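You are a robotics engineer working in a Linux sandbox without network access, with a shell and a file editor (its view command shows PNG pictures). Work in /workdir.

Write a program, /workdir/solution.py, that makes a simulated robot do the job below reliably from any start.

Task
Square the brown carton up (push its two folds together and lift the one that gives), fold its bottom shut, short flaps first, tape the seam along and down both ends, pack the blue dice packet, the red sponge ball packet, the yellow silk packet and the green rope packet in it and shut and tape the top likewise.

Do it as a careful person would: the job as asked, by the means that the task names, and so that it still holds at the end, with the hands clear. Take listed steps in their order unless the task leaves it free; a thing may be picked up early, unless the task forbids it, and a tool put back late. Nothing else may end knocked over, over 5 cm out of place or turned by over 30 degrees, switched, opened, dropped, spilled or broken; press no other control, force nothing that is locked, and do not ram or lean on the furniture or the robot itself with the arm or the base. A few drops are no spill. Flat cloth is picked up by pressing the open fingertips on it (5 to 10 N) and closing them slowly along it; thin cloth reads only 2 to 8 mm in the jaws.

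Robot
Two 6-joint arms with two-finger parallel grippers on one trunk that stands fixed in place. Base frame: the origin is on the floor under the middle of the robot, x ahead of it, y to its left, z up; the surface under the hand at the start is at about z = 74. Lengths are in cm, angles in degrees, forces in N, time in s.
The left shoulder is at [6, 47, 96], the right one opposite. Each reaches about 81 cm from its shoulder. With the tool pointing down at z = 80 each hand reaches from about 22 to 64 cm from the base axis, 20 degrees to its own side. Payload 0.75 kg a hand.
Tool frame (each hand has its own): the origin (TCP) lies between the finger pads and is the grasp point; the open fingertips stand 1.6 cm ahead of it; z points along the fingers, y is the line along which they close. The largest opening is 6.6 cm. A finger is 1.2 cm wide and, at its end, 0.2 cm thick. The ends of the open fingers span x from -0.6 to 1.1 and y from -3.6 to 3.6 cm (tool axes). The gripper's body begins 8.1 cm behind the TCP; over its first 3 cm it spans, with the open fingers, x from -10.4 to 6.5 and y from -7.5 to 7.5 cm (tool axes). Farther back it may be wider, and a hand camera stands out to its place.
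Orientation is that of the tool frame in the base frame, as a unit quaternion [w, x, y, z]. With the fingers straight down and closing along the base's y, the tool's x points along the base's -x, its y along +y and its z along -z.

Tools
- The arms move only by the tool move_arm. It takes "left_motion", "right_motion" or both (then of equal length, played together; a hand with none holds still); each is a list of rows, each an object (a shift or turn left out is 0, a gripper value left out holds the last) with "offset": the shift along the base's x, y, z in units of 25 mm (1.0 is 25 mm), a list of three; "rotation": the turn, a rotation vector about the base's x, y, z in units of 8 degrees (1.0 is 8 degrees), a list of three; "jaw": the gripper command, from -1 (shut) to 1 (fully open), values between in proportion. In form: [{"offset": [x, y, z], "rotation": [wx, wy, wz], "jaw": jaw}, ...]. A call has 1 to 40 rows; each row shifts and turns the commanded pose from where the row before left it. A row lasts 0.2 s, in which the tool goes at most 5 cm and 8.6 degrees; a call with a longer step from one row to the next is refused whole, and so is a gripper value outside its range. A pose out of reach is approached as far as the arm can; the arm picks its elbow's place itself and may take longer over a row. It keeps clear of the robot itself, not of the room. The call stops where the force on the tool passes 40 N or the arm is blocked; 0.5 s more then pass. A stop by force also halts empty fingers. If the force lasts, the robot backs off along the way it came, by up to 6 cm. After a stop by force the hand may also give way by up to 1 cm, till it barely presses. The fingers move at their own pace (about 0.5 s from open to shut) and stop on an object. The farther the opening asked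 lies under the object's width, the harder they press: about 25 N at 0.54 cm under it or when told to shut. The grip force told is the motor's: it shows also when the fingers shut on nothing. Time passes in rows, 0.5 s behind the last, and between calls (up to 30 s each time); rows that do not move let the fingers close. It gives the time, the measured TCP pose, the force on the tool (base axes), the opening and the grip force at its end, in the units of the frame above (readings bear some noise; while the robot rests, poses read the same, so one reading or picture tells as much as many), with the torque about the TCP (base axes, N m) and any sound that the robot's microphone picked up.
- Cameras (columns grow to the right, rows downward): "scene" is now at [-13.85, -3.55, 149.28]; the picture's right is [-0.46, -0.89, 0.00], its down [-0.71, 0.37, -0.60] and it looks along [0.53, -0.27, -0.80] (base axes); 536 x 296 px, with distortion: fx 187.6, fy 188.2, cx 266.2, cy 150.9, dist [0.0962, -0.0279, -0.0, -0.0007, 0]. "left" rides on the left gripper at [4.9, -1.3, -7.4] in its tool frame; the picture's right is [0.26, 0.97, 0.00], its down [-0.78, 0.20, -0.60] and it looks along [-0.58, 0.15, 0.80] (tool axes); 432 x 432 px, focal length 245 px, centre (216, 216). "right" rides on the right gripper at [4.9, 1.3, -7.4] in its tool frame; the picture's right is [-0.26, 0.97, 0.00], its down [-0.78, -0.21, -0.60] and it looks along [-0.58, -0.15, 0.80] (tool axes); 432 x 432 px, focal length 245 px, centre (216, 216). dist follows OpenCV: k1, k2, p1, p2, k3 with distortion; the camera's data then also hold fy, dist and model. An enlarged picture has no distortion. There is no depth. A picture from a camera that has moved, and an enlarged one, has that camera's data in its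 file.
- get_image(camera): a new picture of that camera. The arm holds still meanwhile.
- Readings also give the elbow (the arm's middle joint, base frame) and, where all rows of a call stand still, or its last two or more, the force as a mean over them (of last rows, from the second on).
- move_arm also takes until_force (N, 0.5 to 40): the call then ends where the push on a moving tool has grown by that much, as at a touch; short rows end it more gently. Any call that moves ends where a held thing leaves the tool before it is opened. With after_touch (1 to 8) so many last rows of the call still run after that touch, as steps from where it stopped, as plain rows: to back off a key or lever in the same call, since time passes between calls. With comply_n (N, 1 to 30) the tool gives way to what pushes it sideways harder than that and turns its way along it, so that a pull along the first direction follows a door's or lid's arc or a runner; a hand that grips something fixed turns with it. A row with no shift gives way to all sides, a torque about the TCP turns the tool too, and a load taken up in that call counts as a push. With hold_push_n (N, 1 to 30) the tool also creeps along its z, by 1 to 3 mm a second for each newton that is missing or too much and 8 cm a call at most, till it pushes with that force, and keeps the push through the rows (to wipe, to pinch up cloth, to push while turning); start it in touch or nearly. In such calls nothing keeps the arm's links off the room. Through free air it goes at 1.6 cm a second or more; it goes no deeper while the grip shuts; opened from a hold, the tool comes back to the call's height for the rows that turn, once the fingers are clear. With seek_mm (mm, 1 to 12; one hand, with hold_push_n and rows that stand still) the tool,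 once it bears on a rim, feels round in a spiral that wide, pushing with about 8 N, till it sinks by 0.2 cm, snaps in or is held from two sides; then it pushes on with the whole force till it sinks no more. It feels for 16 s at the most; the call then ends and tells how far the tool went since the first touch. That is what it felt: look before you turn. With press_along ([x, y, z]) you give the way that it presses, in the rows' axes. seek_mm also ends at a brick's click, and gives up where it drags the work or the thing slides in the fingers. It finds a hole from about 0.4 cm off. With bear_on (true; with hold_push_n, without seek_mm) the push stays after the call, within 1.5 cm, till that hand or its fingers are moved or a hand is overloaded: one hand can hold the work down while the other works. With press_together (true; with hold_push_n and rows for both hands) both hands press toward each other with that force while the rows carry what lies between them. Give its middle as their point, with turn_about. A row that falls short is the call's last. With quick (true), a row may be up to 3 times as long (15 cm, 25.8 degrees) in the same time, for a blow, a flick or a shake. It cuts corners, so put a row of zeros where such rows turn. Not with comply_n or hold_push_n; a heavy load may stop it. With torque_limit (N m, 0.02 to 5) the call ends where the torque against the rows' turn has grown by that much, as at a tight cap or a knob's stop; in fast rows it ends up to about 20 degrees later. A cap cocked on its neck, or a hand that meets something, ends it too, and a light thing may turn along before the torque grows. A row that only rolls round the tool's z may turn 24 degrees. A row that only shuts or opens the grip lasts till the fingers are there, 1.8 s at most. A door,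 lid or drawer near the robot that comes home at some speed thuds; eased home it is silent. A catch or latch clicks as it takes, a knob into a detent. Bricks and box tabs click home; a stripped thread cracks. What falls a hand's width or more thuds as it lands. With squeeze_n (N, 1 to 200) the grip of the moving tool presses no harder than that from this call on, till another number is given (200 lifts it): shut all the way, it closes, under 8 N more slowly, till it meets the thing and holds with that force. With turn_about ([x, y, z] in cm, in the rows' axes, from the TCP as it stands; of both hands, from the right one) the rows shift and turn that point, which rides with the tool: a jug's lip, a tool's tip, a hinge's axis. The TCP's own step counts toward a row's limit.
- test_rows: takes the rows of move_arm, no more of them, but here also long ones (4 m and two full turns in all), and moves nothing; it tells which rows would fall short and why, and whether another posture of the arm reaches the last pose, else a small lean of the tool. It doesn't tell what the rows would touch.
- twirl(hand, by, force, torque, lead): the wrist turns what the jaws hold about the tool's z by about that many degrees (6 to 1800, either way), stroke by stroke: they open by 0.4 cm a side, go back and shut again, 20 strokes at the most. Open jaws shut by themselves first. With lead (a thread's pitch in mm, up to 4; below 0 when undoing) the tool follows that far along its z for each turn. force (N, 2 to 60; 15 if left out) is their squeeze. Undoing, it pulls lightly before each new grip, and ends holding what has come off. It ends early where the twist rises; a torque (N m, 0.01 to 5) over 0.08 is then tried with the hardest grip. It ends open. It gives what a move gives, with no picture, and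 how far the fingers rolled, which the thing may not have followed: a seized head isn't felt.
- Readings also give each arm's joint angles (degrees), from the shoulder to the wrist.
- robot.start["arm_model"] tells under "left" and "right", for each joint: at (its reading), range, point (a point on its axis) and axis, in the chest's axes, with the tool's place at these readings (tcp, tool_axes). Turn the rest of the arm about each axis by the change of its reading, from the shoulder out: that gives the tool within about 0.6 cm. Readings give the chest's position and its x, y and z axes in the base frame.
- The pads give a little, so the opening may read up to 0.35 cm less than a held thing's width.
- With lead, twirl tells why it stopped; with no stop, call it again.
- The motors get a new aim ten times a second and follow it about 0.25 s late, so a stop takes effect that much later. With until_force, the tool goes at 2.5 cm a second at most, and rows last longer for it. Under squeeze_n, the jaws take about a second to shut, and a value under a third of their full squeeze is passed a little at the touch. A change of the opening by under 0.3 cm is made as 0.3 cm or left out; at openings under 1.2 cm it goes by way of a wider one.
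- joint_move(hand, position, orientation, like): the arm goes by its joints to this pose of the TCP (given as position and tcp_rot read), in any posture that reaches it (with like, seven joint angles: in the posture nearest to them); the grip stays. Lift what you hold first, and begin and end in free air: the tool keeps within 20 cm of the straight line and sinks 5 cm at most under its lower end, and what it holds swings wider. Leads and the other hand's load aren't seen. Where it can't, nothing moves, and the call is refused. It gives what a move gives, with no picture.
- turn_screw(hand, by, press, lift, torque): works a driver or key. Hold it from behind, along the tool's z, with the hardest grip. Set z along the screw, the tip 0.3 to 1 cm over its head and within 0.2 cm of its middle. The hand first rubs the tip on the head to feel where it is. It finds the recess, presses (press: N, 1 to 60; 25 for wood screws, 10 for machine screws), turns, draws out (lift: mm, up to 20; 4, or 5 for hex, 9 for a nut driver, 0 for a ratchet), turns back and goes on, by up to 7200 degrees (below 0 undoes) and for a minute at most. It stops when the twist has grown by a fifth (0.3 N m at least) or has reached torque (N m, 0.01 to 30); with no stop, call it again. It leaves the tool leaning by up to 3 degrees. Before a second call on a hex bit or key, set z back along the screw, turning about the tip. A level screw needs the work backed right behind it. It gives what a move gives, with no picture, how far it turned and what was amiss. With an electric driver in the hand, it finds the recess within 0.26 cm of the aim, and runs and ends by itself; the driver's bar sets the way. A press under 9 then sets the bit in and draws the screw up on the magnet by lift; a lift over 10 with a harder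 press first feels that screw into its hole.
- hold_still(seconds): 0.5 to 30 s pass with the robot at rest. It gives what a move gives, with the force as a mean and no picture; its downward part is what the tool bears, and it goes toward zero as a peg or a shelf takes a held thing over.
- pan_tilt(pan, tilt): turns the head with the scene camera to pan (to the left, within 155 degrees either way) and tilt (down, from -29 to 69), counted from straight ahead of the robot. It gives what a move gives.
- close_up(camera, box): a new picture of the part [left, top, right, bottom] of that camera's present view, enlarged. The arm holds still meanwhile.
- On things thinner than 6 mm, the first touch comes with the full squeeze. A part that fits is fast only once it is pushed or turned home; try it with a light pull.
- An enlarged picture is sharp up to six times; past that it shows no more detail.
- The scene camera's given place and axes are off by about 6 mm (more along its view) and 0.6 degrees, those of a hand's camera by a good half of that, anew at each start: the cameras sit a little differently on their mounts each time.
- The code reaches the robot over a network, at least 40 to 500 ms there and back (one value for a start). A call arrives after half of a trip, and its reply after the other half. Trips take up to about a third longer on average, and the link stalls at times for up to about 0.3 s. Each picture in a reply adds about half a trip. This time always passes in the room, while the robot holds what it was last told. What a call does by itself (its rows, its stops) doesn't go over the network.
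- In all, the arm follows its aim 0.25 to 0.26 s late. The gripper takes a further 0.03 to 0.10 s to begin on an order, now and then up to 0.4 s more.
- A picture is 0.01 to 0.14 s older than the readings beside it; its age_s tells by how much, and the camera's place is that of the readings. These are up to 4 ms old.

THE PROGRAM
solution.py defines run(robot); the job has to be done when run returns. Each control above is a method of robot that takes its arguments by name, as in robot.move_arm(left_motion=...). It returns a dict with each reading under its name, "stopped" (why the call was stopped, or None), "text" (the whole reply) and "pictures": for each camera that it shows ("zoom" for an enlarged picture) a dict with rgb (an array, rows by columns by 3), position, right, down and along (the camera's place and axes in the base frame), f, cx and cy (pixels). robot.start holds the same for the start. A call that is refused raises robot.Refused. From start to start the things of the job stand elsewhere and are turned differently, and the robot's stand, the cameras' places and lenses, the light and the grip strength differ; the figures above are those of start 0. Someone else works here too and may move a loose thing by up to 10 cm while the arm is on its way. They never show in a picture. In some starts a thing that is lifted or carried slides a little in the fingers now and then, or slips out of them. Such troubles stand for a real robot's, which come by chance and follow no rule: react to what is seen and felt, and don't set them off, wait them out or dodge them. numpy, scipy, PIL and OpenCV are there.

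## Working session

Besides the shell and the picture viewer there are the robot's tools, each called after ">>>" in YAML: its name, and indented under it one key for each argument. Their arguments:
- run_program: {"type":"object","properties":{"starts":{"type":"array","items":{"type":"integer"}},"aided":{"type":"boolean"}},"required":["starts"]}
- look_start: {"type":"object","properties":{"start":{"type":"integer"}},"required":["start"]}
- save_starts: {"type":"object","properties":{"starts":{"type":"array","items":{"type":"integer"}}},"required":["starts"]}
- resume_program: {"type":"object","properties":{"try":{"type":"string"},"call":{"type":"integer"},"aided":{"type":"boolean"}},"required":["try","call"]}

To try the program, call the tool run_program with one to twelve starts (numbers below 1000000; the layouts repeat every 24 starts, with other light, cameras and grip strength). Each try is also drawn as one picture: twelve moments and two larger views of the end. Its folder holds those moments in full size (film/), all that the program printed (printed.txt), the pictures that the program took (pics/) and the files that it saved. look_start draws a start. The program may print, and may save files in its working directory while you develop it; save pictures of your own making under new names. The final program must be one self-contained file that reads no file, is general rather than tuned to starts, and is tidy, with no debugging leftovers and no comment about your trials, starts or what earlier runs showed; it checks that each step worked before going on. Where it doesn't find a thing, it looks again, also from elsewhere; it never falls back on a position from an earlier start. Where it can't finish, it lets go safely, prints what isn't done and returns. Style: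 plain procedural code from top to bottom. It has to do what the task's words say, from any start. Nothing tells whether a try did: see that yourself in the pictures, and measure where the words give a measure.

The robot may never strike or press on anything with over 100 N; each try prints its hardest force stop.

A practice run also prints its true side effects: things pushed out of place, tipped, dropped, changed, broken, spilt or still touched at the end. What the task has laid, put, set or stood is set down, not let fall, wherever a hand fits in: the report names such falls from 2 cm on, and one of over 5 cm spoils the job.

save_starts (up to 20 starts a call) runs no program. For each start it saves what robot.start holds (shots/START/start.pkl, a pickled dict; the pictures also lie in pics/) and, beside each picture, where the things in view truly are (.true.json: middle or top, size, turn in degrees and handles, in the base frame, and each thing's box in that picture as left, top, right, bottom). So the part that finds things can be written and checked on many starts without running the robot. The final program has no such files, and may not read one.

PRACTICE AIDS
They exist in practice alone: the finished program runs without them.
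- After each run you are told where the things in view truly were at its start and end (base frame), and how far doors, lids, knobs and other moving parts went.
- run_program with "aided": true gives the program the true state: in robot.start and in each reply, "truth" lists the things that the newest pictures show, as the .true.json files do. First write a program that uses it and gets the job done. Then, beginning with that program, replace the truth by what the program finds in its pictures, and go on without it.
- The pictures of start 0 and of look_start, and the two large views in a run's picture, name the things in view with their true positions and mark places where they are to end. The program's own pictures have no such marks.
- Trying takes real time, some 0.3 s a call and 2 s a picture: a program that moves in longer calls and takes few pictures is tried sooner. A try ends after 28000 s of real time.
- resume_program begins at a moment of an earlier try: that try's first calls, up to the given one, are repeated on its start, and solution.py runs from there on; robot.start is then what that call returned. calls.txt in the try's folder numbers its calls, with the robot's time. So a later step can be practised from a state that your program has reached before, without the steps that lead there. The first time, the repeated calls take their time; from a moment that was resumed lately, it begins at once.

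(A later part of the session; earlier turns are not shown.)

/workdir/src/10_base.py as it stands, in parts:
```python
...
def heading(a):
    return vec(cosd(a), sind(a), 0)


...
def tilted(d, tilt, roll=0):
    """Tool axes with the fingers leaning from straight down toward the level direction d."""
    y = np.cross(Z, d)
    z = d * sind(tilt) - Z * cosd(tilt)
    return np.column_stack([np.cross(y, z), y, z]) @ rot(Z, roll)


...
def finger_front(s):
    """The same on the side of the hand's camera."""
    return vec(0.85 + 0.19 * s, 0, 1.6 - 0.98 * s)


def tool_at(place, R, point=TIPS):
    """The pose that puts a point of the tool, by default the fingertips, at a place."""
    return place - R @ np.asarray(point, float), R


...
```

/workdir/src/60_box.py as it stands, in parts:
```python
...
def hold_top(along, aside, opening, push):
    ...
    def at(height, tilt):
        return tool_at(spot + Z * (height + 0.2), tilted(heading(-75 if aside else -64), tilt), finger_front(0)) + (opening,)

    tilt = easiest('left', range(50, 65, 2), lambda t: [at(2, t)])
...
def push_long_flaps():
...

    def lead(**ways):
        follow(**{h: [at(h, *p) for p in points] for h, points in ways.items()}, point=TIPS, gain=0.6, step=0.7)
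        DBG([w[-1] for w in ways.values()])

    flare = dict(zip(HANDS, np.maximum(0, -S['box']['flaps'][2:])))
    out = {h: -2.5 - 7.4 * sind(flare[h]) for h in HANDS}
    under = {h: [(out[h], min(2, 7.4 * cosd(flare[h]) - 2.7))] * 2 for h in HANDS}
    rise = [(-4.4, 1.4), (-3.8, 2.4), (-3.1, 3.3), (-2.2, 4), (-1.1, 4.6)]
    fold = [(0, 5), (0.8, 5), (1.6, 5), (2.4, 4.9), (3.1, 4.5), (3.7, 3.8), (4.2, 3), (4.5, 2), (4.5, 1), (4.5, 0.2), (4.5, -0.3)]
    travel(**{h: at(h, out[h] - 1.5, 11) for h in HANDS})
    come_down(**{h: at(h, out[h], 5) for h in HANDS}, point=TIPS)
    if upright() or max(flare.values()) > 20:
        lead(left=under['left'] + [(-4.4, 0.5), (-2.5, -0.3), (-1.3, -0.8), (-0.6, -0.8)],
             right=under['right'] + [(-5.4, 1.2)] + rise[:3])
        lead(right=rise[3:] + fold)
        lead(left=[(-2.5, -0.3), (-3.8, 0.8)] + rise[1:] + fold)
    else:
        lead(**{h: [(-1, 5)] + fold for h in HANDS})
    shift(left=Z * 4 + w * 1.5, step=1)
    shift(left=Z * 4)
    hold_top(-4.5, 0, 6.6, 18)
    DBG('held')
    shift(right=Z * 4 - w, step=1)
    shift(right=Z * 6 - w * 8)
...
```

```bash
cd /workdir && python3 - <<'E'
p='src/60_box.py'; s=open(p).read()
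s=s.replace("rise = [(-4.4, 1.4), (-3.8, 2.4), (-3.1, 3.3), (-2.2, 4), (-1.1, 4.6)]","rise = [(-4.3, 1.4), (-3.7, 2.3), (-3, 3.1), (-2.1, 3.7), (-1.1, 4.1), (-0.2, 4.5)]")
s=s.replace("lead(right=rise[3:] + fold)","lead(right=rise[3:] + fold[1:])").replace("+ rise[1:] + fold)","+ rise[1:] + fold[1:])")
s=s.replace('''        return tool_at(spot + Z * (height + 0.2), tilted(heading(-75 if aside else -64), tilt), finger_front(0)) + (opening,)
''','''        place = spot + Z * (height + 0.2) + w * max(0, height - 2.5) * (not aside)
        return tool_at(place, tilted(heading(-75 if aside else -64), tilt), finger_front(0)) + (opening,)
''')
open(p,'w').write(s)
E
./go.sh end; cat src/50_flat.py
```

```text
built


# ---------------------------------------------------------------- making room

def outline(place, yaw, x, y):
    """Points round a level rectangle."""
    corners = np.array([(x[0], y[0], 0), (x[1], y[0], 0), (x[1], y[1], 0), (x[0], y[1], 0)], float)
    sides = [np.linspace(a, b, 12, endpoint=False) for a, b in zip(corners, np.roll(corners, -1, 0))]
    return place + np.vstack(sides) @ rot(Z, yaw).T


def gun_points(place, yaw):
    return place + np.vstack([GUN_ROLL, GUN_HANDLE, GUN_ROLLER, GUN_ROLLER / 2]) @ rot(Z, yaw).T


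def clearance(points, place, yaw, half):
    """How far the nearest point lies outside a level rectangle; below 0 inside it."""
    over = np.abs((points - place) @ rot(Z, yaw))[:, :2] - half
    return (np.linalg.norm(np.maximum(over, 0), axis=1) + np.minimum(over.max(1), 0)).min()


def survey():
    """Finds the table's edge, the packets, the tray and the gun."""
    cam = look_at(vec(45, -15, TABLE), 34)
    maps = colours(cam['rgb'])
    S['wood'] = vec(*[np.median(plan_view(cam, maps[k], vec(45, -25, TABLE), (30, 80), 0.5)) for k in 'rb'])
    S['glow'] = np.median(plan_view(cam, maps['light'], vec(45, -25, TABLE), (30, 80), 0.5))
    S['edge'] = find_table_edge(cam)
    S['gun'] = S['gun home'] = insist('the tape gun', find_gun)[:2]
    S['packets'] = {name: insist(f'the {name} packet', find_packet, name, vec(46, 10, 0), (24, 26), TRAY_FLOOR)
                    for name in PACKETS}
    middle = level(np.mean([place for place, _ in S['packets'].values()], 0), TRAY_FLOOR)
    yaw = S['packets']['yellow'][1] + np.arange(-18, 19, 6)
    S['tray place'] = insist('the tray', locate, tray_model(), middle, 5, yaw, 16, 0.1)
    S['tray'] = outline(*S['tray place'], (-10.5, 10.5), (-13.5, 13.5))


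def insist(what, find, *args):
    """Looks for a thing, and once more with the hands out of the way."""
    found = find(*args)
    if found is None:
        park(*[h for h in HANDS if h not in S['busy']])
        found = find(*args)
    if found is None:
        raise Trouble(f'I cannot find {what}')
    return found


def slide_gun(goal, goal_yaw):
    """Slides the tape gun over the table by its handle."""
    for _ in range(3):
        place, yaw = S['gun'] = insist('the tape gun', find_gun)[:2]
        if norm(place - goal) < 1.5 and abs(wrap(yaw - goal_yaw)) < 8:
            return

        def grip(t):
            a = yaw + wrap(goal_yaw - yaw) * t
            return place + (goal - place) * t + rot(Z, a) @ vec(-7, -1.8, 0), tilted(heading(a), 0)

        travel(right=raised(grip(0), 12) + (6.0,))
        come_down(6, right=grip(0))
        jaws('right', 0, 4)
        if gap('right') > 1:
            follow(right=[grip(t) for t in (0.3, 0.6, 0.9, 1, 1)], mask=FLAT, step=1)
        jaws('right', 6)
        relax('right')
        park('right')
    S['gun'] = insist('the tape gun', find_gun)[:2]


def make_room():
    """Slides the gun to the right where the carton needs its place or the wrist could not take it."""
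    place, yaw = S['gun']
    place = vec(np.clip(place[0], 42, 56), min(place[1], S['tray'][:, 1].min() - 52), place[2])
    S['gun rest'] = place, bearing(place - shoulder('right')) + 22
    if norm(place - S['gun'][0]) > 2 or not -8 < wrap(yaw - S['gun rest'][1]) < 25:
        slide_gun(*S['gun rest'])
    S['gun rest'] = S['gun']


# ---------------------------------------------------------------- squaring the carton up

FLAT_HALF = vec(18.6, 12.5)


def fold_finger(u, tilt):
    """Axes of a hand at a fold: it closes along u and leans that way, with the camera's mount out of the way."""
    return pointing(u * sind(tilt) - Z * cosd(tilt), np.cross(u, Z))


def flat_penalty(place, yaw, things, packets):
    """How badly a flat carton at this place suits the hands that square it up; 0 is good."""
    u = heading(yaw)
    fold = level(place - u * 18.6, TABLE)
    faults = [1.5 - clearance(things, place, yaw, FLAT_HALF),
              -clearance(things, place, yaw, (21.5, 4.5)),
              -clearance(packets, fold, yaw, (7.5, 12.5)),
              strain('left', *tool_at(fold + u, fold_finger(u, 27))) + 1,
              S['edge'] + 6.5 - fold[0], 35 - fold[0], fold[0] - S['edge'] - 25, ((place + u * 18.6)[0] - 42) / 3,
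              (abs(wrap(yaw + 90)) - 8) / 4]
    return np.maximum(faults, 0).sum()


def drag_flat(place, yaw, goal, goal_yaw, things):
    """Drags the flat carton under the open fingertips. It only turns while it slides, so the way zigzags."""
    turn = np.clip(wrap(goal_yaw - yaw), -110, 110)
    roll = wrap(yaw + turn / 2 + 90, 180, 20) - yaw - turn / 2
    legs = int(abs(turn) / 10) + 1
    way = []
    for k in range(legs + 1):
        p, a = place + (goal - place) * k / legs, yaw + turn * k / legs
        if 0 < k < legs:
            p = max((p + vec(2.5 * (-1) ** k, d, 0) for d in (0, -1, 1, -2, 2, -4, 4, -6, 6)),
                    key=lambda q: min(2, clearance(things, q, a, FLAT_HALF)))
        way.append(tool_at(level(p, TABLE + 1), tilted(heading(a + roll), 0)))
    travel(right=raised(way[0], 9) + (6.6,))
    come_down(right=raised(way[0], 1))
    height = aim('right')[0][2] - way[0][0][2]
    follow(right=[raised(w, height) for w in way[:1] + way + way[-1:]], mask=FLAT, gain=0.5, cap=2,
           step=0.8, turn=3, still=3, hold_push_n=8)
    park('right')


def place_flat():
    """Brings the flat carton to where both hands reach its folds."""
    things = np.vstack([S['tray'], gun_points(*S['gun'])])
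    packets = np.vstack([outline(p, a, (-PACKETS[n][0] / 2, PACKETS[n][0] / 2), (-2, 2))
                         for n, (p, a) in S['packets'].items()])
    place, yaw = insist('the flat carton', find_flat)
    goals = [(vec(x, y, place[2]), a) for x in range(34, 48) for y in range(-38, -8) for a in (-97, -93, -89, -84)]
    goal, goal_yaw = min(goals, key=lambda g: 0.005 * norm(g[0] - place) + sum(
        flat_penalty(g[0] + vec(d, d, 0), g[1], things, packets) for d in (-0.7, 0.7)))
    for _ in range(5):
        if flat_penalty(place, yaw, things, packets) < flat_penalty(goal, goal_yaw, things, packets) + 0.6:
            break
        drag_flat(place, yaw, goal, goal_yaw, things)
        place, yaw = insist('the flat carton', find_flat)
    return place, yaw


def push_folds(place, yaw, squeeze):
    """Pushes the two folds together, lifts the right one and bends the tube past square, as it springs back.

    The carton only gives when it is pushed between its two layers. So each hand leans on the table
    with one edge of its fingertips, which holds the other edge at the height of the fold.
    Gives the middle of the tube, or None if it stayed flat.
    """
    u = heading(yaw)
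    edges = {'left': TIPS - vec(0, 0.2, 0), 'right': TIPS + vec(0, 1.2, 0)}

    def tip(h):
        return pose(h)[0] + pose(h)[1] @ edges[h]

    def span():
        return norm(tip('right') - tip('left'))

    def lag():
        return (pose('right')[0] - aim('right')[0]) @ u

    def press(push, rise):
        for _ in range(12):
            if force('right') @ u > push or lag() > 5 or span() < 36:
                break
            shift(right=Z * rise - u * 0.6, step=0.4, still=1)

    left = tool_at(level(place - u * 19.8, TABLE), fold_finger(u, 27), edges['left'])
    right = tool_at(level(place + u * 20.2, TABLE + 0.9), fold_finger(u, -22), edges['right'])
    travel(left=raised(left, 12) + (0,), right=raised(right, 12) + (2.0,))
    come_down(left=raised(left, 1.8), right=raised(right, 1.8))
    touch_down('left', 3.5, 12)
    touch_down('right', 3.5, 20)
    shift(left=-Z * 0.5, step=0.5)
    for _ in range(6):
        if (tip('left') - place) @ u > -18.8:
            break
        shift(left=u * 0.8, step=0.4, still=1)
    press(14, 0)
    flat = span()
    DBG('pressed', flat, lag())
    shift(right=Z * 2, step=0.5)
    press(squeeze, 0.15)
    hinges = {'left': tip('left') + u * 22.3, 'right': level(tip('left') + u * (flat - 15), TABLE + 0.3)}
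    DBG('squeezed', flat - span(), lag())

    def right_at(slope, radius):
        spot = hinges['right'] + (u * cosd(slope) + Z * sind(slope)) * radius
        return tool_at(spot, fold_finger(u, np.interp(slope, (38, 84), (-22, -12))), edges['right'])

    def left_at(slope, radius, tilt):
        spot = hinges['left'] + (Z * sind(slope) - u * cosd(slope)) * radius
        return tool_at(spot, fold_finger(u, tilt), edges['left'])

    def both(*points):
        return {'left': [left_at(*w[:3]) for w in points], 'right': [right_at(*w[3:]) for w in points]}

    move(right=[raised(aim('right'), 1.5), right_at(28, 14.4 - lag() * 0.6), right_at(41, 13.8)], step=0.5)
    DBG(40, flat - span())
    gave = flat > 36 and 0.6 < flat - span() < 4
    if gave:
        follow(**both((6, 21.3, 29, 46, 14.1), (9, 21.3, 40, 54, 14.3), (15, 21.6, 52, 68, 14.5),
                      (22, 21.8, 58, 84, 14.7), (29, 22, 60, 97, 14.8), (34, 22, 62, 105, 14.8)),
               mask=Z, cap=2.5, step=0.6, turn=2)
        DBG(135, span())
        call('hold_still', seconds=25)
        move(**both((28, 22.3, 58, 95, 15), (17, 22.3, 52, 86, 15), (9, 22.3, 41, 80, 15.2), (4, 22.8, 32, 72, 17)),
             step=0.8, turn=3)
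        DBG('back')
    else:
        move(right=[right_at(a, 14.5) for a in (25, 12, 4)], step=0.8)
    shift(left=Z - u * 2.5, right=u * 2, step=0.8)
    shift(left=Z * 12 - u * 8, right=Z * 3 + u * 3)
    park(*HANDS)
    return level(hinges['right'] - u * 11.2, TABLE) if gave else None


def square_up():
    for squeeze in (25, 28, 31, 22, 28, 31):
        place, yaw = place_flat()
        middle = push_folds(place, yaw, squeeze)
        if middle is not None:
            S['box'] = find_box({'rim': level(middle, TABLE + 7.85), 'yaw': wrap(yaw, 360, -90), 'skew': 0.0,
                                 'flaps': np.zeros(4), 'lying': True, 'strip': False, 'taped': False})
            if S['box']:
                return
    raise Trouble('the carton stays flat')
```

>>> run_program:
  starts: [2,5,6,8,9,10,11,12,13,14,15,16]
  aided: true

```text
start 2: the program ran to its end; ended at 1556 s after 742 calls; force stops 1, the hardest at 40 N; side effects: none; picture: runs/139_start2/film.png
truly, at the start (base frame, cm): brown carton middle [48.9, -1.5, 74.2], turned -88.0 degrees; blue dice packet middle [40.9, 21.2, 76.0], turned -82.0 degrees; brown carton inside top [44.5, -1.7, 81.8], turned -88.0 degrees; red sponge ball packet middle [46.9, 27.3, 76.5], turned -87.0 degrees; yellow silk packet middle [53.9, 22.9, 75.8], turned -83.0 degrees; green rope packet middle [59.7, 27.4, 76.3], turned -88.0 degrees; stock tray middle [50.1, 24.5, 74.6], turned -85.0 degrees; brown carton left bottom flap middle [40.3, 1.7, 74.8], turned to 0.0 degrees (shut 90.0, open 0.0); brown carton front bottom flap middle [40.1, -1.9, 74.2], turned to 0.0 degrees (shut 90.0, open 0.0); brown carton back bottom flap middle [40.7, -16.8, 75.1], turned to 0.0 degrees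 (shut 90.0, open 0.0); brown carton left wall middle [48.8, 2.0, 74.8], turned to 2.0 degrees (shut 90.0, open 0.0); brown carton back wall middle [49.6, -16.5, 75.1], turned to 178.0 degrees (shut 90.0, open 0.0); brown carton left top flap middle [57.3, 2.4, 74.8], turned to 0.0 degrees (shut 90.0, open 0.0); brown carton front top flap middle [57.8, -1.1, 74.2], turned to 0.0 degrees (shut 90.0, open 0.0); brown carton back top flap middle [58.5, -16.1, 75.1], turned to 0.0 degrees (shut 90.0, open 0.0); red t-shirt middle [69.4, 52.6, 79.0], its own corners (two of the hem, then the upper outer ends) [[65.1, 42.8, 74.6], [66.9, 46.0, 74.5], [73.4, 43.0, 77.4], [71.9, 43.0, 74.8]], the middle of its top edge [71.6, 58.4, 82.3], 12% lying open
truly, at the end (base frame, cm): brown carton middle [33.7, -24.1, 79.2], turned 93.0 degrees; blue dice packet middle [38.2, -30.3, 76.1], turned -86.0 degrees; brown carton inside top [41.4, -23.7, 74.8], turned 93.0 degrees; red sponge ball packet middle [44.0, -17.2, 76.6], turned 92.0 degrees; yellow silk packet middle [35.7, -1.9, 75.2], turned -62.0 degrees; green rope packet middle [59.7, 27.4, 76.3], turned -88.0 degrees; brown carton left top flap middle [42.0, -35.2, 87.8], turned to -0.1 degrees (shut 90.0, open 0.0); brown carton front top flap middle [31.9, -24.2, 87.7], turned to -28.3 degrees (shut 90.0, open 0.0); brown carton left wall middle [42.0, -35.2, 79.3], turned to 92.4 degrees (shut 90.0, open 0.0); brown carton left bottom flap middle [42.0, -31.4, 74.6], turned to 89.7 degrees (shut 90.0, open 0.0); brown carton back top flap middle [50.8, -23.9, 87.8], turned to -26.3 degrees (shut 90.0, open 0.0); brown carton front bottom flap middle [37.6, -23.9, 74.2], turned to 89.8 degrees (shut 90.0, open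 0.0); red tape gun middle [53.5, -39.5, 76.9], turned 29.0 degrees; brown carton back wall middle [49.1, -24.0, 79.3], turned to 87.6 degrees (shut 90.0, open 0.0); brown carton right top flap middle [40.8, -12.9, 87.8], turned to 0.1 degrees (shut 90.0, open 0.0); brown carton back bottom flap middle [45.3, -24.1, 74.2], turned to 89.9 degrees (shut 90.0, open 0.0)
truly, parts that move: brown carton left bottom flap turns from 90 (shut) to 0 (open) degrees: 0 at the start, 0 to 168.2 on the way, 89.7 at the end; brown carton front bottom flap turns from 90 (shut) to 0 (open) degrees: 0 at the start, -2.6 to 90.4 on the way, 89.8 at the end; brown carton back bottom flap turns from 90 (shut) to 0 (open) degrees: 0 at the start, -3.9 to 90.5 on the way, 89.9 at the end; brown carton left wall turns from 90 (shut) to 0 (open) degrees: 2 at the start, 2 to 135 on the way, 92.4 at the end; brown carton back wall turns from 90 (shut) to 0 (open) degrees: 178 at the start, 45 to 178 on the way, 87.6 at the end; brown carton left top flap turns from 90 (shut) to 0 (open) degrees: 0 at the start, -0.1 to 0 on the way, -0.1 at the end; brown carton front top flap turns from 90 (shut) to 0 (open) degrees: 0 at the start, -64.5 to 4 on the way, -28.3 at the end; brown carton back top flap turns from 90 (shut) to 0 (open) degrees: 0 at the start, -52.5 to 7.8 on the way, -26.3 at the end

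start 5: the program ran to its end; ended at 1737 s after 821 calls; force stops 0; side effects: none; picture: runs/139_start5/film.png
truly, at the start (base frame, cm): blue dice packet middle [40.4, 16.0, 76.0], turned -93.0 degrees; brown carton inside top [42.6, -9.0, 81.8], turned -96.0 degrees; red sponge ball packet middle [47.4, 20.9, 76.5], turned -98.0 degrees; yellow silk packet middle [53.5, 15.3, 75.8], turned -94.0 degrees; green rope packet middle [60.0, 18.6, 76.3], turned -99.0 degrees; brown carton front bottom flap middle [38.2, -8.5, 74.2], turned to 0.0 degrees (shut 90.0, open 0.0); brown carton left bottom flap middle [39.0, -5.1, 74.8], turned to 0.0 degrees (shut 90.0, open 0.0); brown carton back bottom flap middle [36.8, -23.5, 75.1], turned to 0.0 degrees (shut 90.0, open 0.0); brown carton left wall middle [47.4, -5.9, 74.8], turned to 2.0 degrees (shut 90.0, open 0.0); brown carton back wall middle [45.6, -24.3, 75.1], turned to 178.0 degrees (shut 90.0, open 0.0); stock tray middle [50.1, 17.6, 74.6], turned -96.0 degrees; brown carton left top flap middle [55.9, -6.7, 74.8], turned to 0.0 degrees (shut 90.0, open 0.0); brown carton front top flap middle [55.9, -10.3, 74.2], turned to 0.0 degrees (shut 90.0, open 0.0); brown carton back top flap middle [54.4, -25.2, 75.1], turned to 0.0 degrees (shut 90.0, open 0.0)
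truly, at the end (base frame, cm): brown carton middle [34.2, -24.1, 79.3], turned 94.0 degrees; blue dice packet middle [38.8, -29.8, 76.2], turned -86.0 degrees; brown carton inside top [41.8, -23.5, 74.8], turned 94.0 degrees; red sponge ball packet middle [44.7, -17.2, 76.6], turned 90.0 degrees; yellow silk packet middle [45.5, -27.9, 75.9], turned -87.0 degrees; green rope packet middle [60.8, 18.4, 76.3], turned -96.0 degrees; brown carton left top flap middle [42.8, -34.8, 87.8], turned to -0.1 degrees (shut 90.0, open 0.0); brown carton front top flap middle [32.6, -24.2, 87.8], turned to -26.2 degrees (shut 90.0, open 0.0); brown carton left wall middle [42.7, -34.8, 79.3], turned to 90.9 degrees (shut 90.0, open 0.0); brown carton left bottom flap middle [42.5, -31.0, 74.6], turned to 89.8 degrees (shut 90.0, open 0.0); brown carton back top flap middle [51.3, -23.1, 87.7], turned to -26.3 degrees (shut 90.0, open 0.0); red tape gun middle [55.2, -46.2, 76.9], turned 22.0 degrees; brown carton front bottom flap middle [38.0, -23.8, 74.2], turned to 89.8 degrees (shut 90.0, open 0.0); brown carton back wall middle [49.5, -23.2, 79.2], turned to 89.1 degrees (shut 90.0, open 0.0); brown carton right top flap middle [41.0, -12.5, 87.8], turned to 0.1 degrees (shut 90.0, open 0.0); brown carton back bottom flap middle [45.7, -23.5, 74.2], turned to 90.1 degrees (shut 90.0, open 0.0)
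truly, parts that move: brown carton front bottom flap turns from 90 (shut) to 0 (open) degrees: 0 at the start, -2 to 90.7 on the way, 89.8 at the end; brown carton left bottom flap turns from 90 (shut) to 0 (open) degrees: 0 at the start, 0 to 170.4 on the way, 89.8 at the end; brown carton back bottom flap turns from 90 (shut) to 0 (open) degrees: 0 at the start, -8.8 to 90.9 on the way, 90.1 at the end; brown carton left wall turns from 90 (shut) to 0 (open) degrees: 2 at the start, 2 to 135 on the way, 90.9 at the end; brown carton back wall turns from 90 (shut) to 0 (open) degrees: 178 at the start, 45 to 178 on the way, 89.1 at the end; brown carton left top flap turns from 90 (shut) to 0 (open) degrees: 0 at the start, -0.1 to 0 on the way, -0.1 at the end; brown carton front top flap turns from 90 (shut) to 0 (open) degrees: 0 at the start, -61.1 to 3.6 on the way, -26.2 at the end; brown carton back top flap turns from 90 (shut) to 0 (open) degrees: 0 at the start, -52.2 to 2.9 on the way, -26.3 at the end

start 6: the program ran to its end; ended at 2752 s after 1458 calls; force stops 1, the hardest at 43 N; side effects: none; picture: runs/139_start6/film.png
truly, at the start (base frame, cm): brown carton middle [45.3, -10.4, 74.2], turned -117.0 degrees; blue dice packet middle [42.4, 29.5, 76.0], turned 178.0 degrees; brown carton inside top [41.3, -8.4, 81.8], turned -117.0 degrees; red sponge ball packet middle [47.4, 22.6, 76.5], turned 173.0 degrees; yellow silk packet middle [41.8, 16.4, 75.8], turned 177.0 degrees; green rope packet middle [45.3, 9.9, 76.3], turned 172.0 degrees; stock tray middle [44.1, 19.8, 74.6], turned 175.0 degrees; brown carton back bottom flap middle [30.5, -19.6, 75.1], turned to 0.0 degrees (shut 90.0, open 0.0); brown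 carton back wall middle [38.4, -23.7, 75.1], turned to 178.0 degrees (shut 90.0, open 0.0); brown carton front bottom flap middle [37.4, -6.3, 74.2], turned to 0.0 degrees (shut 90.0, open 0.0); brown carton left bottom flap middle [39.3, -3.4, 74.8], turned to 0.0 degrees (shut 90.0, open 0.0); brown carton left wall middle [46.9, -7.3, 74.8], turned to 2.0 degrees (shut 90.0, open 0.0); brown carton back top flap middle [46.3, -27.8, 75.1], turned to 0.0 degrees (shut 90.0, open 0.0); brown carton front top flap middle [53.2, -14.5, 74.2], turned to 0.0 degrees (shut 90.0, open 0.0); brown carton left top flap middle [54.4, -11.2, 74.8], turned to 0.0 degrees (shut 90.0, open 0.0); red tape gun middle [50.8, -43.2, 76.9], turned 8.0 degrees
truly, at the end (base frame, cm): brown carton middle [40.3, -24.0, 79.2], turned 168.0 degrees; green rope packet middle [36.1, -18.6, 76.4], turned -8.0 degrees; red tape gun middle [51.2, -44.1, 76.9], turned -4.0 degrees; brown carton front top flap middle [41.1, -20.2, 84.3], turned to 89.6 degrees (shut 90.0, open 0.0); brown carton right top flap middle [34.6, -14.9, 83.9], turned to 90.0 degrees (shut 90.0, open 0.0); red t-shirt middle [64.4, 47.6, 79.0], its own corners (two of the hem, then the upper outer ends) [[60.1, 37.8, 74.6], [61.9, 41.0, 74.5], [68.4, 38.0, 77.4], [66.9, 38.0, 74.8]], the middle of its top edge [66.6, 53.4, 82.3], 12% lying open
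truly, parts that move: brown carton back bottom flap turns from 90 (shut) to 0 (open) degrees: 0 at the start, -7.6 to 90.5 on the way, 90 at the end; brown carton back wall turns from 90 (shut) to 0 (open) degrees: 178 at the start, 45 to 178 on the way, 90.6 at the end; brown carton front bottom flap turns from 90 (shut) to 0 (open) degrees: 0 at the start, -2.6 to 90.5 on the way, 90 at the end; brown carton left bottom flap turns from 90 (shut) to 0 (open) degrees: 0 at the start, 0 to 168.7 on the way, 89.7 at the end; brown carton left wall turns from 90 (shut) to 0 (open) degrees: 2 at the start, 2 to 135 on the way, 89.4 at the end; brown carton back top flap turns from 90 (shut) to 0 (open) degrees: 0 at the start, -59.5 to 90.4 on the way, 90.3 at the end; brown carton front top flap turns from 90 (shut) to 0 (open) degrees: 0 at the start, -53.6 to 90.4 on the way, 89.6 at the end; brown carton left top flap turns from 90 (shut) to 0 (open) degrees: 0 at the start, 0 to 146.5 on the way, 90 at the end

start 8: the program ran to its end; ended at 2576 s after 1314 calls; force stops 0; side effects: none; picture: runs/139_start8/film.png
truly, at the start (base frame, cm): brown carton middle [38.7, -12.8, 74.2], turned -72.0 degrees; blue dice packet middle [30.6, 15.1, 76.0], turned -94.0 degrees; brown carton inside top [34.4, -14.2, 81.8], turned -72.0 degrees; red sponge ball packet middle [37.7, 19.8, 76.5], turned -99.0 degrees; yellow silk packet middle [43.7, 14.0, 75.8], turned -95.0 degrees; green rope packet middle [50.3, 17.3, 76.3], turned -100.0 degrees; brown carton left wall middle [37.6, -9.4, 74.8], turned to 2.0 degrees (shut 90.0, open 0.0); brown carton front bottom flap middle [30.2, -15.5, 74.2], turned to 0.0 degrees (shut 90.0, open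 0.0); brown carton back wall middle [43.3, -27.1, 75.1], turned to 178.0 degrees (shut 90.0, open 0.0); brown carton left bottom flap middle [29.5, -12.1, 74.8], turned to 0.0 degrees (shut 90.0, open 0.0); stock tray middle [40.3, 16.4, 74.6], turned -97.0 degrees; brown carton back bottom flap middle [34.8, -29.8, 75.1], turned to 0.0 degrees (shut 90.0, open 0.0); brown carton front top flap middle [47.1, -10.1, 74.2], turned to 0.0 degrees (shut 90.0, open 0.0); brown carton left top flap middle [45.7, -6.8, 74.8], turned to 0.0 degrees (shut 90.0, open 0.0); brown carton back top flap middle [51.8, -24.3, 75.1], turned to 0.0 degrees (shut 90.0, open 0.0); red tape gun middle [48.2, -49.5, 76.9], turned 11.0 degrees
truly, at the end (base frame, cm): brown carton middle [39.1, -23.7, 79.2], turned 167.0 degrees; green rope packet middle [35.3, -18.4, 76.4], turned 166.0 degrees; red tape gun middle [47.5, -50.0, 76.9], turned 17.0 degrees; brown carton front top flap middle [40.0, -20.0, 84.3], turned to 90.3 degrees (shut 90.0, open 0.0); red t-shirt middle [59.4, 42.7, 79.0], its own corners (two of the hem, then the upper outer ends) [[55.1, 32.8, 74.6], [56.9, 36.0, 74.5], [63.4, 33.0, 77.4], [61.9, 33.0, 74.8]], the middle of its top edge [61.6, 48.5, 82.3], 12% lying open; brown carton right top flap middle [33.4, -14.4, 83.9], turned to 90.0 degrees (shut 90.0, open 0.0); washing basket middle [60.0, 43.0, 78.2], turned -180.0 degrees; brown carton left top flap middle [47.8, -17.8, 83.9], turned to 90.0 degrees (shut 90.0, open 0.0); brown carton right wall middle [29.7, -13.7, 79.2], turned to 88.4 degrees (shut 90.0, open 0.0); brown carton back top flap middle [41.3, -12.3, 84.3], turned to 90.3 degrees (shut 90.0, open 0.0)
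truly, parts that move: brown carton left wall turns from 90 (shut) to 0 (open) degrees: 2 at the start, 2 to 135 on the way, 88.4 at the end; brown carton front bottom flap turns from 90 (shut) to 0 (open) degrees: 0 at the start, -2.7 to 90.7 on the way, 90 at the end; brown carton back wall turns from 90 (shut) to 0 (open) degrees: 178 at the start, 45 to 178 on the way, 91.6 at the end; brown carton left bottom flap turns from 90 (shut) to 0 (open) degrees: 0 at the start, 0 to 171.5 on the way, 89.7 at the end; brown carton back bottom flap turns from 90 (shut) to 0 (open) degrees: 0 at the start, -12.6 to 90.8 on the way, 90 at the end; brown carton front top flap turns from 90 (shut) to 0 (open) degrees: 0 at the start, -61.6 to 90.4 on the way, 90.3 at the end; brown carton left top flap turns from 90 (shut) to 0 (open) degrees: 0 at the start, 0 to 146.5 on the way, 90 at the end; brown carton back top flap turns from 90 (shut) to 0 (open) degrees: 0 at the start, -57.9 to 90.4 on the way, 90.3 at the end

start 9: the program ran to its end; ended at 2059 s after 1130 calls; force stops 1, the hardest at 40 N; side effects: none; picture: runs/139_start9/film.png
truly, at the start (base frame, cm): blue dice packet middle [61.9, 8.3, 76.0], turned 106.0 degrees; brown carton inside top [43.5, -22.0, 81.8], turned -90.0 degrees; red sponge ball packet middle [56.8, 1.5, 76.5], turned 101.0 degrees; yellow silk packet middle [49.2, 4.8, 75.8], turned 105.0 degrees; green rope packet middle [44.1, -0.5, 76.3], turned 100.0 degrees; brown carton back bottom flap middle [39.1, -37.0, 75.1], turned to 0.0 degrees (shut 90.0, open 0.0); brown carton back wall middle [48.0, -37.0, 75.1], turned to 178.0 degrees (shut 90.0, open 0.0); brown carton back top flap middle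 [56.9, -37.0, 75.1], turned to 0.0 degrees (shut 90.0, open 0.0); brown carton front bottom flap middle [39.1, -22.0, 74.2], turned to 0.0 degrees (shut 90.0, open 0.0); brown carton left bottom flap middle [39.5, -18.5, 74.8], turned to 0.0 degrees (shut 90.0, open 0.0); brown carton left wall middle [48.0, -18.5, 74.8], turned to 2.0 degrees (shut 90.0, open 0.0); red tape gun middle [56.0, -58.0, 76.9], turned 10.0 degrees; brown carton front top flap middle [56.9, -22.0, 74.2], turned to 0.0 degrees (shut 90.0, open 0.0); brown carton left top flap middle [56.5, -18.5, 74.8], turned to 0.0 degrees (shut 90.0, open 0.0)
truly, at the end (base frame, cm): brown carton middle [40.9, -28.0, 79.2], turned 172.0 degrees; red sponge ball packet middle [36.3, -16.2, 76.6], turned -13.0 degrees; brown carton front top flap middle [41.5, -24.2, 84.3], turned to 89.9 degrees (shut 90.0, open 0.0); brown carton right top flap middle [34.4, -19.1, 83.9], turned to 90.0 degrees (shut 90.0, open 0.0); brown carton right wall middle [30.6, -18.7, 79.2], turned to 87.6 degrees (shut 90.0, open 0.0); brown carton left top flap middle [49.0, -21.5, 83.9], turned to 90.1 degrees (shut 90.0, open 0.0); brown carton back top flap middle [42.0, -16.4, 84.3], turned to 90.3 degrees (shut 90.0, open 0.0); red tape gun middle [56.3, -58.4, 76.9], turned 8.0 degrees
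truly, parts that move: brown carton back bottom flap turns from 90 (shut) to 0 (open) degrees: 0 at the start, -1.7 to 90.7 on the way, 90 at the end; brown carton back wall turns from 90 (shut) to 0 (open) degrees: 178 at the start, 45 to 178 on the way, 92.4 at the end; brown carton back top flap turns from 90 (shut) to 0 (open) degrees: 0 at the start, -66.5 to 90.4 on the way, 90.3 at the end; brown carton front bottom flap turns from 90 (shut) to 0 (open) degrees: 0 at the start, -2.7 to 90.7 on the way, 90 at the end; brown carton left bottom flap turns from 90 (shut) to 0 (open) degrees: 0 at the start, 0 to 171.8 on the way, 89.7 at the end; brown carton left wall turns from 90 (shut) to 0 (open) degrees: 2 at the start, 2 to 135 on the way, 87.6 at the end; brown carton front top flap turns from 90 (shut) to 0 (open) degrees: 0 at the start, -58.6 to 90.4 on the way, 89.9 at the end; brown carton left top flap turns from 90 (shut) to 0 (open) degrees: 0 at the start, 0 to 146.8 on the way, 90.1 at the end

start 10: the program ran to its end; ended at 710 s after 395 calls; force stops 0; side effects: post carton left is still touched; picture: runs/139_start10/film.png
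truly, at the start (base frame, cm): brown carton middle [47.6, -25.3, 74.2], turned -85.0 degrees; blue dice packet middle [46.0, 5.7, 76.0], turned -91.0 degrees; brown carton inside top [43.1, -25.6, 81.8], turned -85.0 degrees; red sponge ball packet middle [52.9, 10.8, 76.5], turned -96.0 degrees; yellow silk packet middle [59.1, 5.4, 75.8], turned -92.0 degrees; green rope packet middle [65.6, 9.0, 76.3], turned -97.0 degrees; brown carton left bottom flap middle [38.8, -22.5, 74.8], turned to 0.0 degrees (shut 90.0, open 0.0); stock tray middle [55.7, 7.6, 74.6], turned -94.0 degrees; brown carton front bottom flap middle [38.7, -26.0, 74.2], turned to 0.0 degrees (shut 90.0, open 0.0); brown carton left wall middle [47.3, -21.8, 74.8], turned to 2.0 degrees (shut 90.0, open 0.0); brown carton back bottom flap middle [39.9, -40.9, 75.1], turned to 0.0 degrees (shut 90.0, open 0.0); brown carton back wall middle [48.8, -40.2, 75.1], turned to 178.0 degrees (shut 90.0, open 0.0); brown carton left top flap middle [55.8, -21.1, 74.8], turned to 0.0 degrees (shut 90.0, open 0.0); brown carton front top flap middle [56.4, -24.6, 74.2], turned to 0.0 degrees (shut 90.0, open 0.0); brown carton back top flap middle [57.7, -39.5, 75.1], turned to 0.0 degrees (shut 90.0, open 0.0)
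truly, at the end (base frame, cm): brown carton middle [27.1, -28.7, 85.4], turned -29.0 degrees; blue dice packet middle [46.0, 5.7, 76.0], turned -91.0 degrees; brown carton inside top [29.6, -21.9, 90.6], turned -29.0 degrees; red sponge ball packet middle [52.9, 10.8, 76.5], turned -96.0 degrees; yellow silk packet middle [59.1, 5.4, 75.8], turned -92.0 degrees; green rope packet middle [65.6, 9.0, 76.3], turned -97.0 degrees; brown carton front bottom flap middle [27.7, -25.3, 90.8], turned to 89.6 degrees (shut 90.0, open 0.0); brown carton right bottom flap middle [35.6, -25.3, 92.1], turned to 89.7 degrees (shut 90.0, open 0.0); brown carton right wall middle [40.0, -27.0, 88.2], turned to 92.4 degrees (shut 90.0, open 0.0); brown carton back bottom flap middle [30.7, -18.2, 91.4], turned to 89.6 degrees (shut 90.0, open 0.0); brown carton front top flap middle [29.0, -28.6, 76.8], turned to 1.0 degrees (shut 90.0, open 0.0); brown carton left bottom flap middle [23.0, -18.1, 89.3], turned to 90.4 degrees (shut 90.0, open 0.0); brown carton right top flap middle [41.7, -27.0, 79.9], turned to 0.5 degrees (shut 90.0, open 0.0); brown carton back wall middle [33.5, -14.8, 86.8], turned to 87.6 degrees (shut 90.0, open 0.0); brown carton left wall middle [20.6, -16.5, 84.0], turned to 92.4 degrees (shut 90.0, open 0.0); red tape gun middle [58.0, -57.0, 76.9], turned 9.0 degrees
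truly, parts that move: brown carton left bottom flap turns from 90 (shut) to 0 (open) degrees: 0 at the start, 0 to 167.2 on the way, 90.4 at the end; brown carton front bottom flap turns from 90 (shut) to 0 (open) degrees: 0 at the start, -1.9 to 90.3 on the way, 89.6 at the end; brown carton left wall turns from 90 (shut) to 0 (open) degrees: 2 at the start, 2 to 135 on the way, 92.4 at the end; brown carton back bottom flap turns from 90 (shut) to 0 (open) degrees: 0 at the start, -5.8 to 90.4 on the way, 89.6 at the end; brown carton back wall turns from 90 (shut) to 0 (open) degrees: 178 at the start, 45 to 178 on the way, 87.6 at the end; brown carton left top flap turns from 90 (shut) to 0 (open) degrees: 0 at the start, 0 to 0 on the way, 0 at the end; brown carton front top flap turns from 90 (shut) to 0 (open) degrees: 0 at the start, -0.7 to 2.9 on the way, 1 at the end; brown carton back top flap turns from 90 (shut) to 0 (open) degrees: 0 at the start, -2.4 to 2.4 on the way, -0.7 at the end

start 11: the program ran to its end; ended at 1731 s after 1011 calls; force stops 0; side effects: none; picture: runs/139_start11/film.png
truly, at the start (base frame, cm): brown carton middle [44.5, -8.9, 74.2], turned -76.0 degrees; blue dice packet middle [61.8, 18.2, 76.0], turned 80.0 degrees; brown carton inside top [40.1, -10.0, 81.8], turned -76.0 degrees; red sponge ball packet middle [54.2, 14.4, 76.5], turned 75.0 degrees; yellow silk packet middle [49.0, 20.8, 75.8], turned 79.0 degrees; green rope packet middle [42.0, 18.3, 76.3], turned 74.0 degrees; brown carton left bottom flap middle [35.4, -7.6, 74.8], turned to 0.0 degrees (shut 90.0, open 0.0); brown carton front bottom flap middle [35.8, -11.1, 74.2], turned to 0.0 degrees (shut 90.0, open 0.0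); brown carton left wall middle [43.6, -5.5, 74.8], turned to 2.0 degrees (shut 90.0, open 0.0); brown carton back bottom flap middle [39.5, -25.7, 75.1], turned to 0.0 degrees (shut 90.0, open 0.0); brown carton back wall middle [48.2, -23.5, 75.1], turned to 178.0 degrees (shut 90.0, open 0.0); brown carton left top flap middle [51.8, -3.4, 74.8], turned to 0.0 degrees (shut 90.0, open 0.0); brown carton front top flap middle [53.1, -6.7, 74.2], turned to 0.0 degrees (shut 90.0, open 0.0); brown carton back top flap middle [56.8, -21.3, 75.1], turned to 0.0 degrees (shut 90.0, open 0.0); stock tray middle [52.0, 18.0, 74.6], turned 77.0 degrees
truly, at the end (base frame, cm): brown carton middle [31.6, -10.9, 79.2], turned 97.0 degrees; blue dice packet middle [36.0, -16.8, 76.1], turned 94.0 degrees; brown carton inside top [39.2, -10.0, 74.9], turned 97.0 degrees; red sponge ball packet middle [36.3, -11.1, 78.8], turned -173.0 degrees; yellow silk packet middle [42.0, -11.5, 75.9], turned 89.0 degrees; brown carton left top flap middle [40.4, -20.8, 87.8], turned to 1.4 degrees (shut 90.0, open 0.0); brown carton left wall middle [40.5, -20.9, 79.3], turned to 88.4 degrees (shut 90.0, open 0.0); red tape gun middle [56.3, -49.4, 76.9], turned 17.0 degrees; brown carton front top flap middle [29.9, -11.1, 87.8], turned to -23.9 degrees (shut 90.0, open 0.0)
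truly, parts that move: brown carton left bottom flap turns from 90 (shut) to 0 (open) degrees: 0 at the start, 0 to 165 on the way, 89.7 at the end; brown carton front bottom flap turns from 90 (shut) to 0 (open) degrees: 0 at the start, -2.2 to 90.6 on the way, 89.4 at the end; brown carton left wall turns from 90 (shut) to 0 (open) degrees: 2 at the start, 2 to 135 on the way, 88.4 at the end; brown carton back bottom flap turns from 90 (shut) to 0 (open) degrees: 0 at the start, -12.2 to 90.6 on the way, 89.4 at the end; brown carton back wall turns from 90 (shut) to 0 (open) degrees: 178 at the start, 45 to 178 on the way, 91.6 at the end; brown carton left top flap turns from 90 (shut) to 0 (open) degrees: 0 at the start, -1.4 to 2.9 on the way, 1.4 at the end; brown carton front top flap turns from 90 (shut) to 0 (open) degrees: 0 at the start, -63.6 to 4 on the way, -23.9 at the end; brown carton back top flap turns from 90 (shut) to 0 (open) degrees: 0 at the start, -56.1 to 2.8 on the way, -26.4 at the end

start 12: the program ran to its end; ended at 1491 s after 843 calls; force stops 2, the hardest at 46 N; side effects: none; picture: runs/139_start12/film.png
truly, at the start (base frame, cm): blue dice packet middle [40.1, 4.6, 76.0], turned -84.0 degrees; brown carton inside top [47.4, -20.3, 81.8], turned -102.0 degrees; red sponge ball packet middle [46.3, 10.5, 76.5], turned -89.0 degrees; yellow silk packet middle [53.2, 5.8, 75.8], turned -85.0 degrees; green rope packet middle [59.1, 10.1, 76.3], turned -90.0 degrees; brown carton front bottom flap middle [43.0, -19.3, 74.2], turned to 0.0 degrees (shut 90.0, open 0.0); brown carton left bottom flap middle [44.1, -16.0, 74.8], turned to 0.0 degrees (shut 90.0, open 0.0); brown carton back bottom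 flap middle [40.0, -34.0, 75.1], turned to 0.0 degrees (shut 90.0, open 0.0); brown carton left wall middle [52.4, -17.7, 74.8], turned to 2.0 degrees (shut 90.0, open 0.0); brown carton back wall middle [48.7, -35.8, 75.1], turned to 178.0 degrees (shut 90.0, open 0.0); brown carton left top flap middle [60.8, -19.5, 74.8], turned to 0.0 degrees (shut 90.0, open 0.0); brown carton front top flap middle [60.4, -23.0, 74.2], turned to 0.0 degrees (shut 90.0, open 0.0); brown carton back top flap middle [57.4, -37.6, 75.1], turned to 0.0 degrees (shut 90.0, open 0.0)
truly, at the end (base frame, cm): brown carton middle [35.4, -34.0, 79.3], turned 95.0 degrees; blue dice packet middle [40.1, -39.5, 76.2], turned -85.0 degrees; red sponge ball packet middle [45.6, -27.0, 76.6], turned 92.0 degrees; yellow silk packet middle [46.5, -37.5, 75.9], turned -86.0 degrees; green rope packet middle [59.3, 10.1, 76.3], turned -90.0 degrees; brown carton front top flap middle [33.8, -34.1, 87.9], turned to -24.7 degrees (shut 90.0, open 0.0); brown carton left top flap middle [44.1, -44.7, 87.8], turned to -0.2 degrees (shut 90.0, open 0.0); brown carton left wall middle [44.0, -44.7, 79.3], turned to 91.7 degrees (shut 90.0, open 0.0); brown carton back top flap middle [52.4, -33.0, 87.7], turned to -25.8 degrees (shut 90.0, open 0.0); brown carton left bottom flap middle [43.8, -40.9, 74.6], turned to 89.7 degrees (shut 90.0, open 0.0); brown carton right top flap middle [42.1, -22.4, 87.8], turned to 0.2 degrees (shut 90.0, open 0.0); brown carton front bottom flap middle [39.2, -33.7, 74.2], turned to 89.7 degrees (shut 90.0, open 0.0); brown carton back wall middle [50.7, -33.2, 79.2], turned to 88.3 degrees (shut 90.0, open 0.0); brown carton right wall middle [42.1, -22.4,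 79.3], turned to 91.7 degrees (shut 90.0, open 0.0); brown carton right bottom flap middle [42.3, -26.3, 74.6], turned to 89.7 degrees (shut 90.0, open 0.0); red tape gun middle [55.2, -57.6, 76.9], turned 8.0 degrees
truly, parts that move: brown carton front bottom flap turns from 90 (shut) to 0 (open) degrees: 0 at the start, -1.9 to 90.4 on the way, 89.7 at the end; brown carton left bottom flap turns from 90 (shut) to 0 (open) degrees: 0 at the start, 0 to 164.2 on the way, 89.7 at the end; brown carton back bottom flap turns from 90 (shut) to 0 (open) degrees: 0 at the start, -9.6 to 90.4 on the way, 89.9 at the end; brown carton left wall turns from 90 (shut) to 0 (open) degrees: 2 at the start, 2 to 135 on the way, 91.7 at the end; brown carton back wall turns from 90 (shut) to 0 (open) degrees: 178 at the start, 45 to 178 on the way, 88.3 at the end; brown carton left top flap turns from 90 (shut) to 0 (open) degrees: 0 at the start, -0.2 to 0 on the way, -0.2 at the end; brown carton front top flap turns from 90 (shut) to 0 (open) degrees: 0 at the start, -57.5 to 4.1 on the way, -24.7 at the end; brown carton back top flap turns from 90 (shut) to 0 (open) degrees: 0 at the start, -52.4 to 3.2 on the way, -25.8 at the end

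start 13: the program ran to its end; ended at 1514 s after 735 calls; force stops 0; side effects: none; picture: runs/139_start13/film.png
truly, at the start (base frame, cm): brown carton middle [39.6, -15.5, 74.2], turned -116.0 degrees; blue dice packet middle [47.8, 17.9, 76.0], turned 108.0 degrees; brown carton inside top [35.6, -13.6, 81.8], turned -116.0 degrees; red sponge ball packet middle [42.9, 11.0, 76.5], turned 103.0 degrees; yellow silk packet middle [35.2, 14.1, 75.8], turned 107.0 degrees; green rope packet middle [30.2, 8.7, 76.3], turned 102.0 degrees; stock tray middle [39.2, 13.1, 74.6], turned 105.0 degrees; brown carton left wall middle [41.1, -12.4, 74.8], turned to 2.0 degrees (shut 90.0, open 0.0); brown carton back wall middle [33.0, -29.0, 75.1], turned to 178.0 degrees (shut 90.0, open 0.0); brown carton front bottom flap middle [31.6, -11.6, 74.2], turned to 0.0 degrees (shut 90.0, open 0.0); brown carton left bottom flap middle [33.5, -8.6, 74.8], turned to 0.0 degrees (shut 90.0, open 0.0); brown carton front top flap middle [47.5, -19.5, 74.2], turned to 0.0 degrees (shut 90.0, open 0.0); brown carton left top flap middle [48.7, -16.1, 74.8], turned to 0.0 degrees (shut 90.0, open 0.0); brown carton back bottom flap middle [25.0, -25.1, 75.1], turned to 0.0 degrees (shut 90.0, open 0.0); brown carton back top flap middle [40.9, -32.9, 75.1], turned to 0.0 degrees (shut 90.0, open 0.0); red tape gun middle [48.1, -45.7, 76.9], turned 9.0 degrees
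truly, at the end (base frame, cm): brown carton middle [39.2, -24.1, 86.6], turned -8.0 degrees; blue dice packet middle [47.8, 17.9, 76.0], turned 108.0 degrees; brown carton inside top [40.3, -16.5, 91.1], turned -8.0 degrees; red sponge ball packet middle [42.9, 11.0, 76.5], turned 103.0 degrees; yellow silk packet middle [35.2, 14.1, 75.8], turned 107.0 degrees; green rope packet middle [30.2, 8.7, 76.3], turned 102.0 degrees; brown carton front bottom flap middle [39.8, -20.4, 91.7], turned to 89.8 degrees (shut 90.0, open 0.0); red tape gun middle [49.1, -55.8, 76.9], turned 7.0 degrees; brown carton left bottom flap middle [32.9, -15.5, 90.6], turned to 100.9 degrees (shut 90.0, open 0.0); brown carton front top flap middle [39.2, -24.1, 77.8], turned to 0.5 degrees (shut 90.0, open 0.0); red t-shirt middle [59.4, 42.7, 79.0], its own corners (two of the hem, then the upper outer ends) [[55.1, 32.8, 74.6], [56.9, 36.0, 74.5], [63.4, 33.0, 77.4], [61.9, 33.0, 74.8]], the middle of its top edge [61.6, 48.5, 82.3], 12% lying open; brown carton left wall middle [29.2, -15.0, 86.6], turned to 89.9 degrees (shut 90.0, open 0.0); brown carton right bottom flap middle [47.7, -17.5, 90.6], turned to 101.3 degrees (shut 90.0, open 0.0); brown carton back bottom flap middle [40.8, -12.7, 91.6], turned to 91.0 degrees (shut 90.0, open 0.0); washing basket middle [60.0, 43.0, 78.2], turned -180.0 degrees; brown carton right wall middle [51.4, -18.1, 86.6], turned to 89.9 degrees (shut 90.0, open 0.0)
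truly, parts that move: brown carton left wall turns from 90 (shut) to 0 (open) degrees: 2 at the start, 2 to 135 on the way, 89.9 at the end; brown carton back wall turns from 90 (shut) to 0 (open) degrees: 178 at the start, 45 to 178 on the way, 90.1 at the end; brown carton front bottom flap turns from 90 (shut) to 0 (open) degrees: 0 at the start, -2.1 to 91.5 on the way, 89.8 at the end; brown carton left bottom flap turns from 90 (shut) to 0 (open) degrees: 0 at the start, 0 to 169.9 on the way, 100.9 at the end; brown carton front top flap turns from 90 (shut) to 0 (open) degrees: 0 at the start, 0 to 4.2 on the way, 0.5 at the end; brown carton left top flap turns from 90 (shut) to 0 (open) degrees: 0 at the start, 0 to 0 on the way, 0 at the end; brown carton back bottom flap turns from 90 (shut) to 0 (open) degrees: 0 at the start, -7 to 91.5 on the way, 91 at the end; brown carton back top flap turns from 90 (shut) to 0 (open) degrees: 0 at the start, -0.9 to 2.2 on the way, 1.1 at the end

start 14: the program ran to its end; ended at 1756 s after 1009 calls; force stops 10, the hardest at 56 N; side effects: shirt basket was pushed out of place; green rope packet was let fall 3 cm into its place; picture: runs/139_start14/film.png
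truly, at the start (base frame, cm): blue dice packet middle [42.2, 15.7, 76.0], turned -102.0 degrees; brown carton inside top [36.9, -14.6, 81.8], turned -105.0 degrees; red sponge ball packet middle [49.9, 19.4, 76.5], turned -107.0 degrees; yellow silk packet middle [55.0, 12.8, 75.8], turned -103.0 degrees; green rope packet middle [62.0, 15.1, 76.3], turned -108.0 degrees; brown carton left bottom flap middle [33.9, -10.2, 74.8], turned to 0.0 degrees (shut 90.0, open 0.0); brown carton front bottom flap middle [32.6, -13.5, 74.2], turned to 0.0 degrees (shut 90.0, open 0.0); brown carton left wall middle [42.1, -12.3, 74.8], turned to 2.0 degrees (shut 90.0, open 0.0); brown carton back bottom flap middle [28.8, -28.0, 75.1], turned to 0.0 degrees (shut 90.0, open 0.0); brown carton back wall middle [37.4, -30.2, 75.1], turned to 178.0 degrees (shut 90.0, open 0.0); brown carton left top flap middle [50.3, -14.5, 74.8], turned to 0.0 degrees (shut 90.0, open 0.0); brown carton front top flap middle [49.8, -18.0, 74.2], turned to 0.0 degrees (shut 90.0, open 0.0); brown carton back top flap middle [46.0, -32.5, 75.1], turned to 0.0 degrees (shut 90.0, open 0.0)
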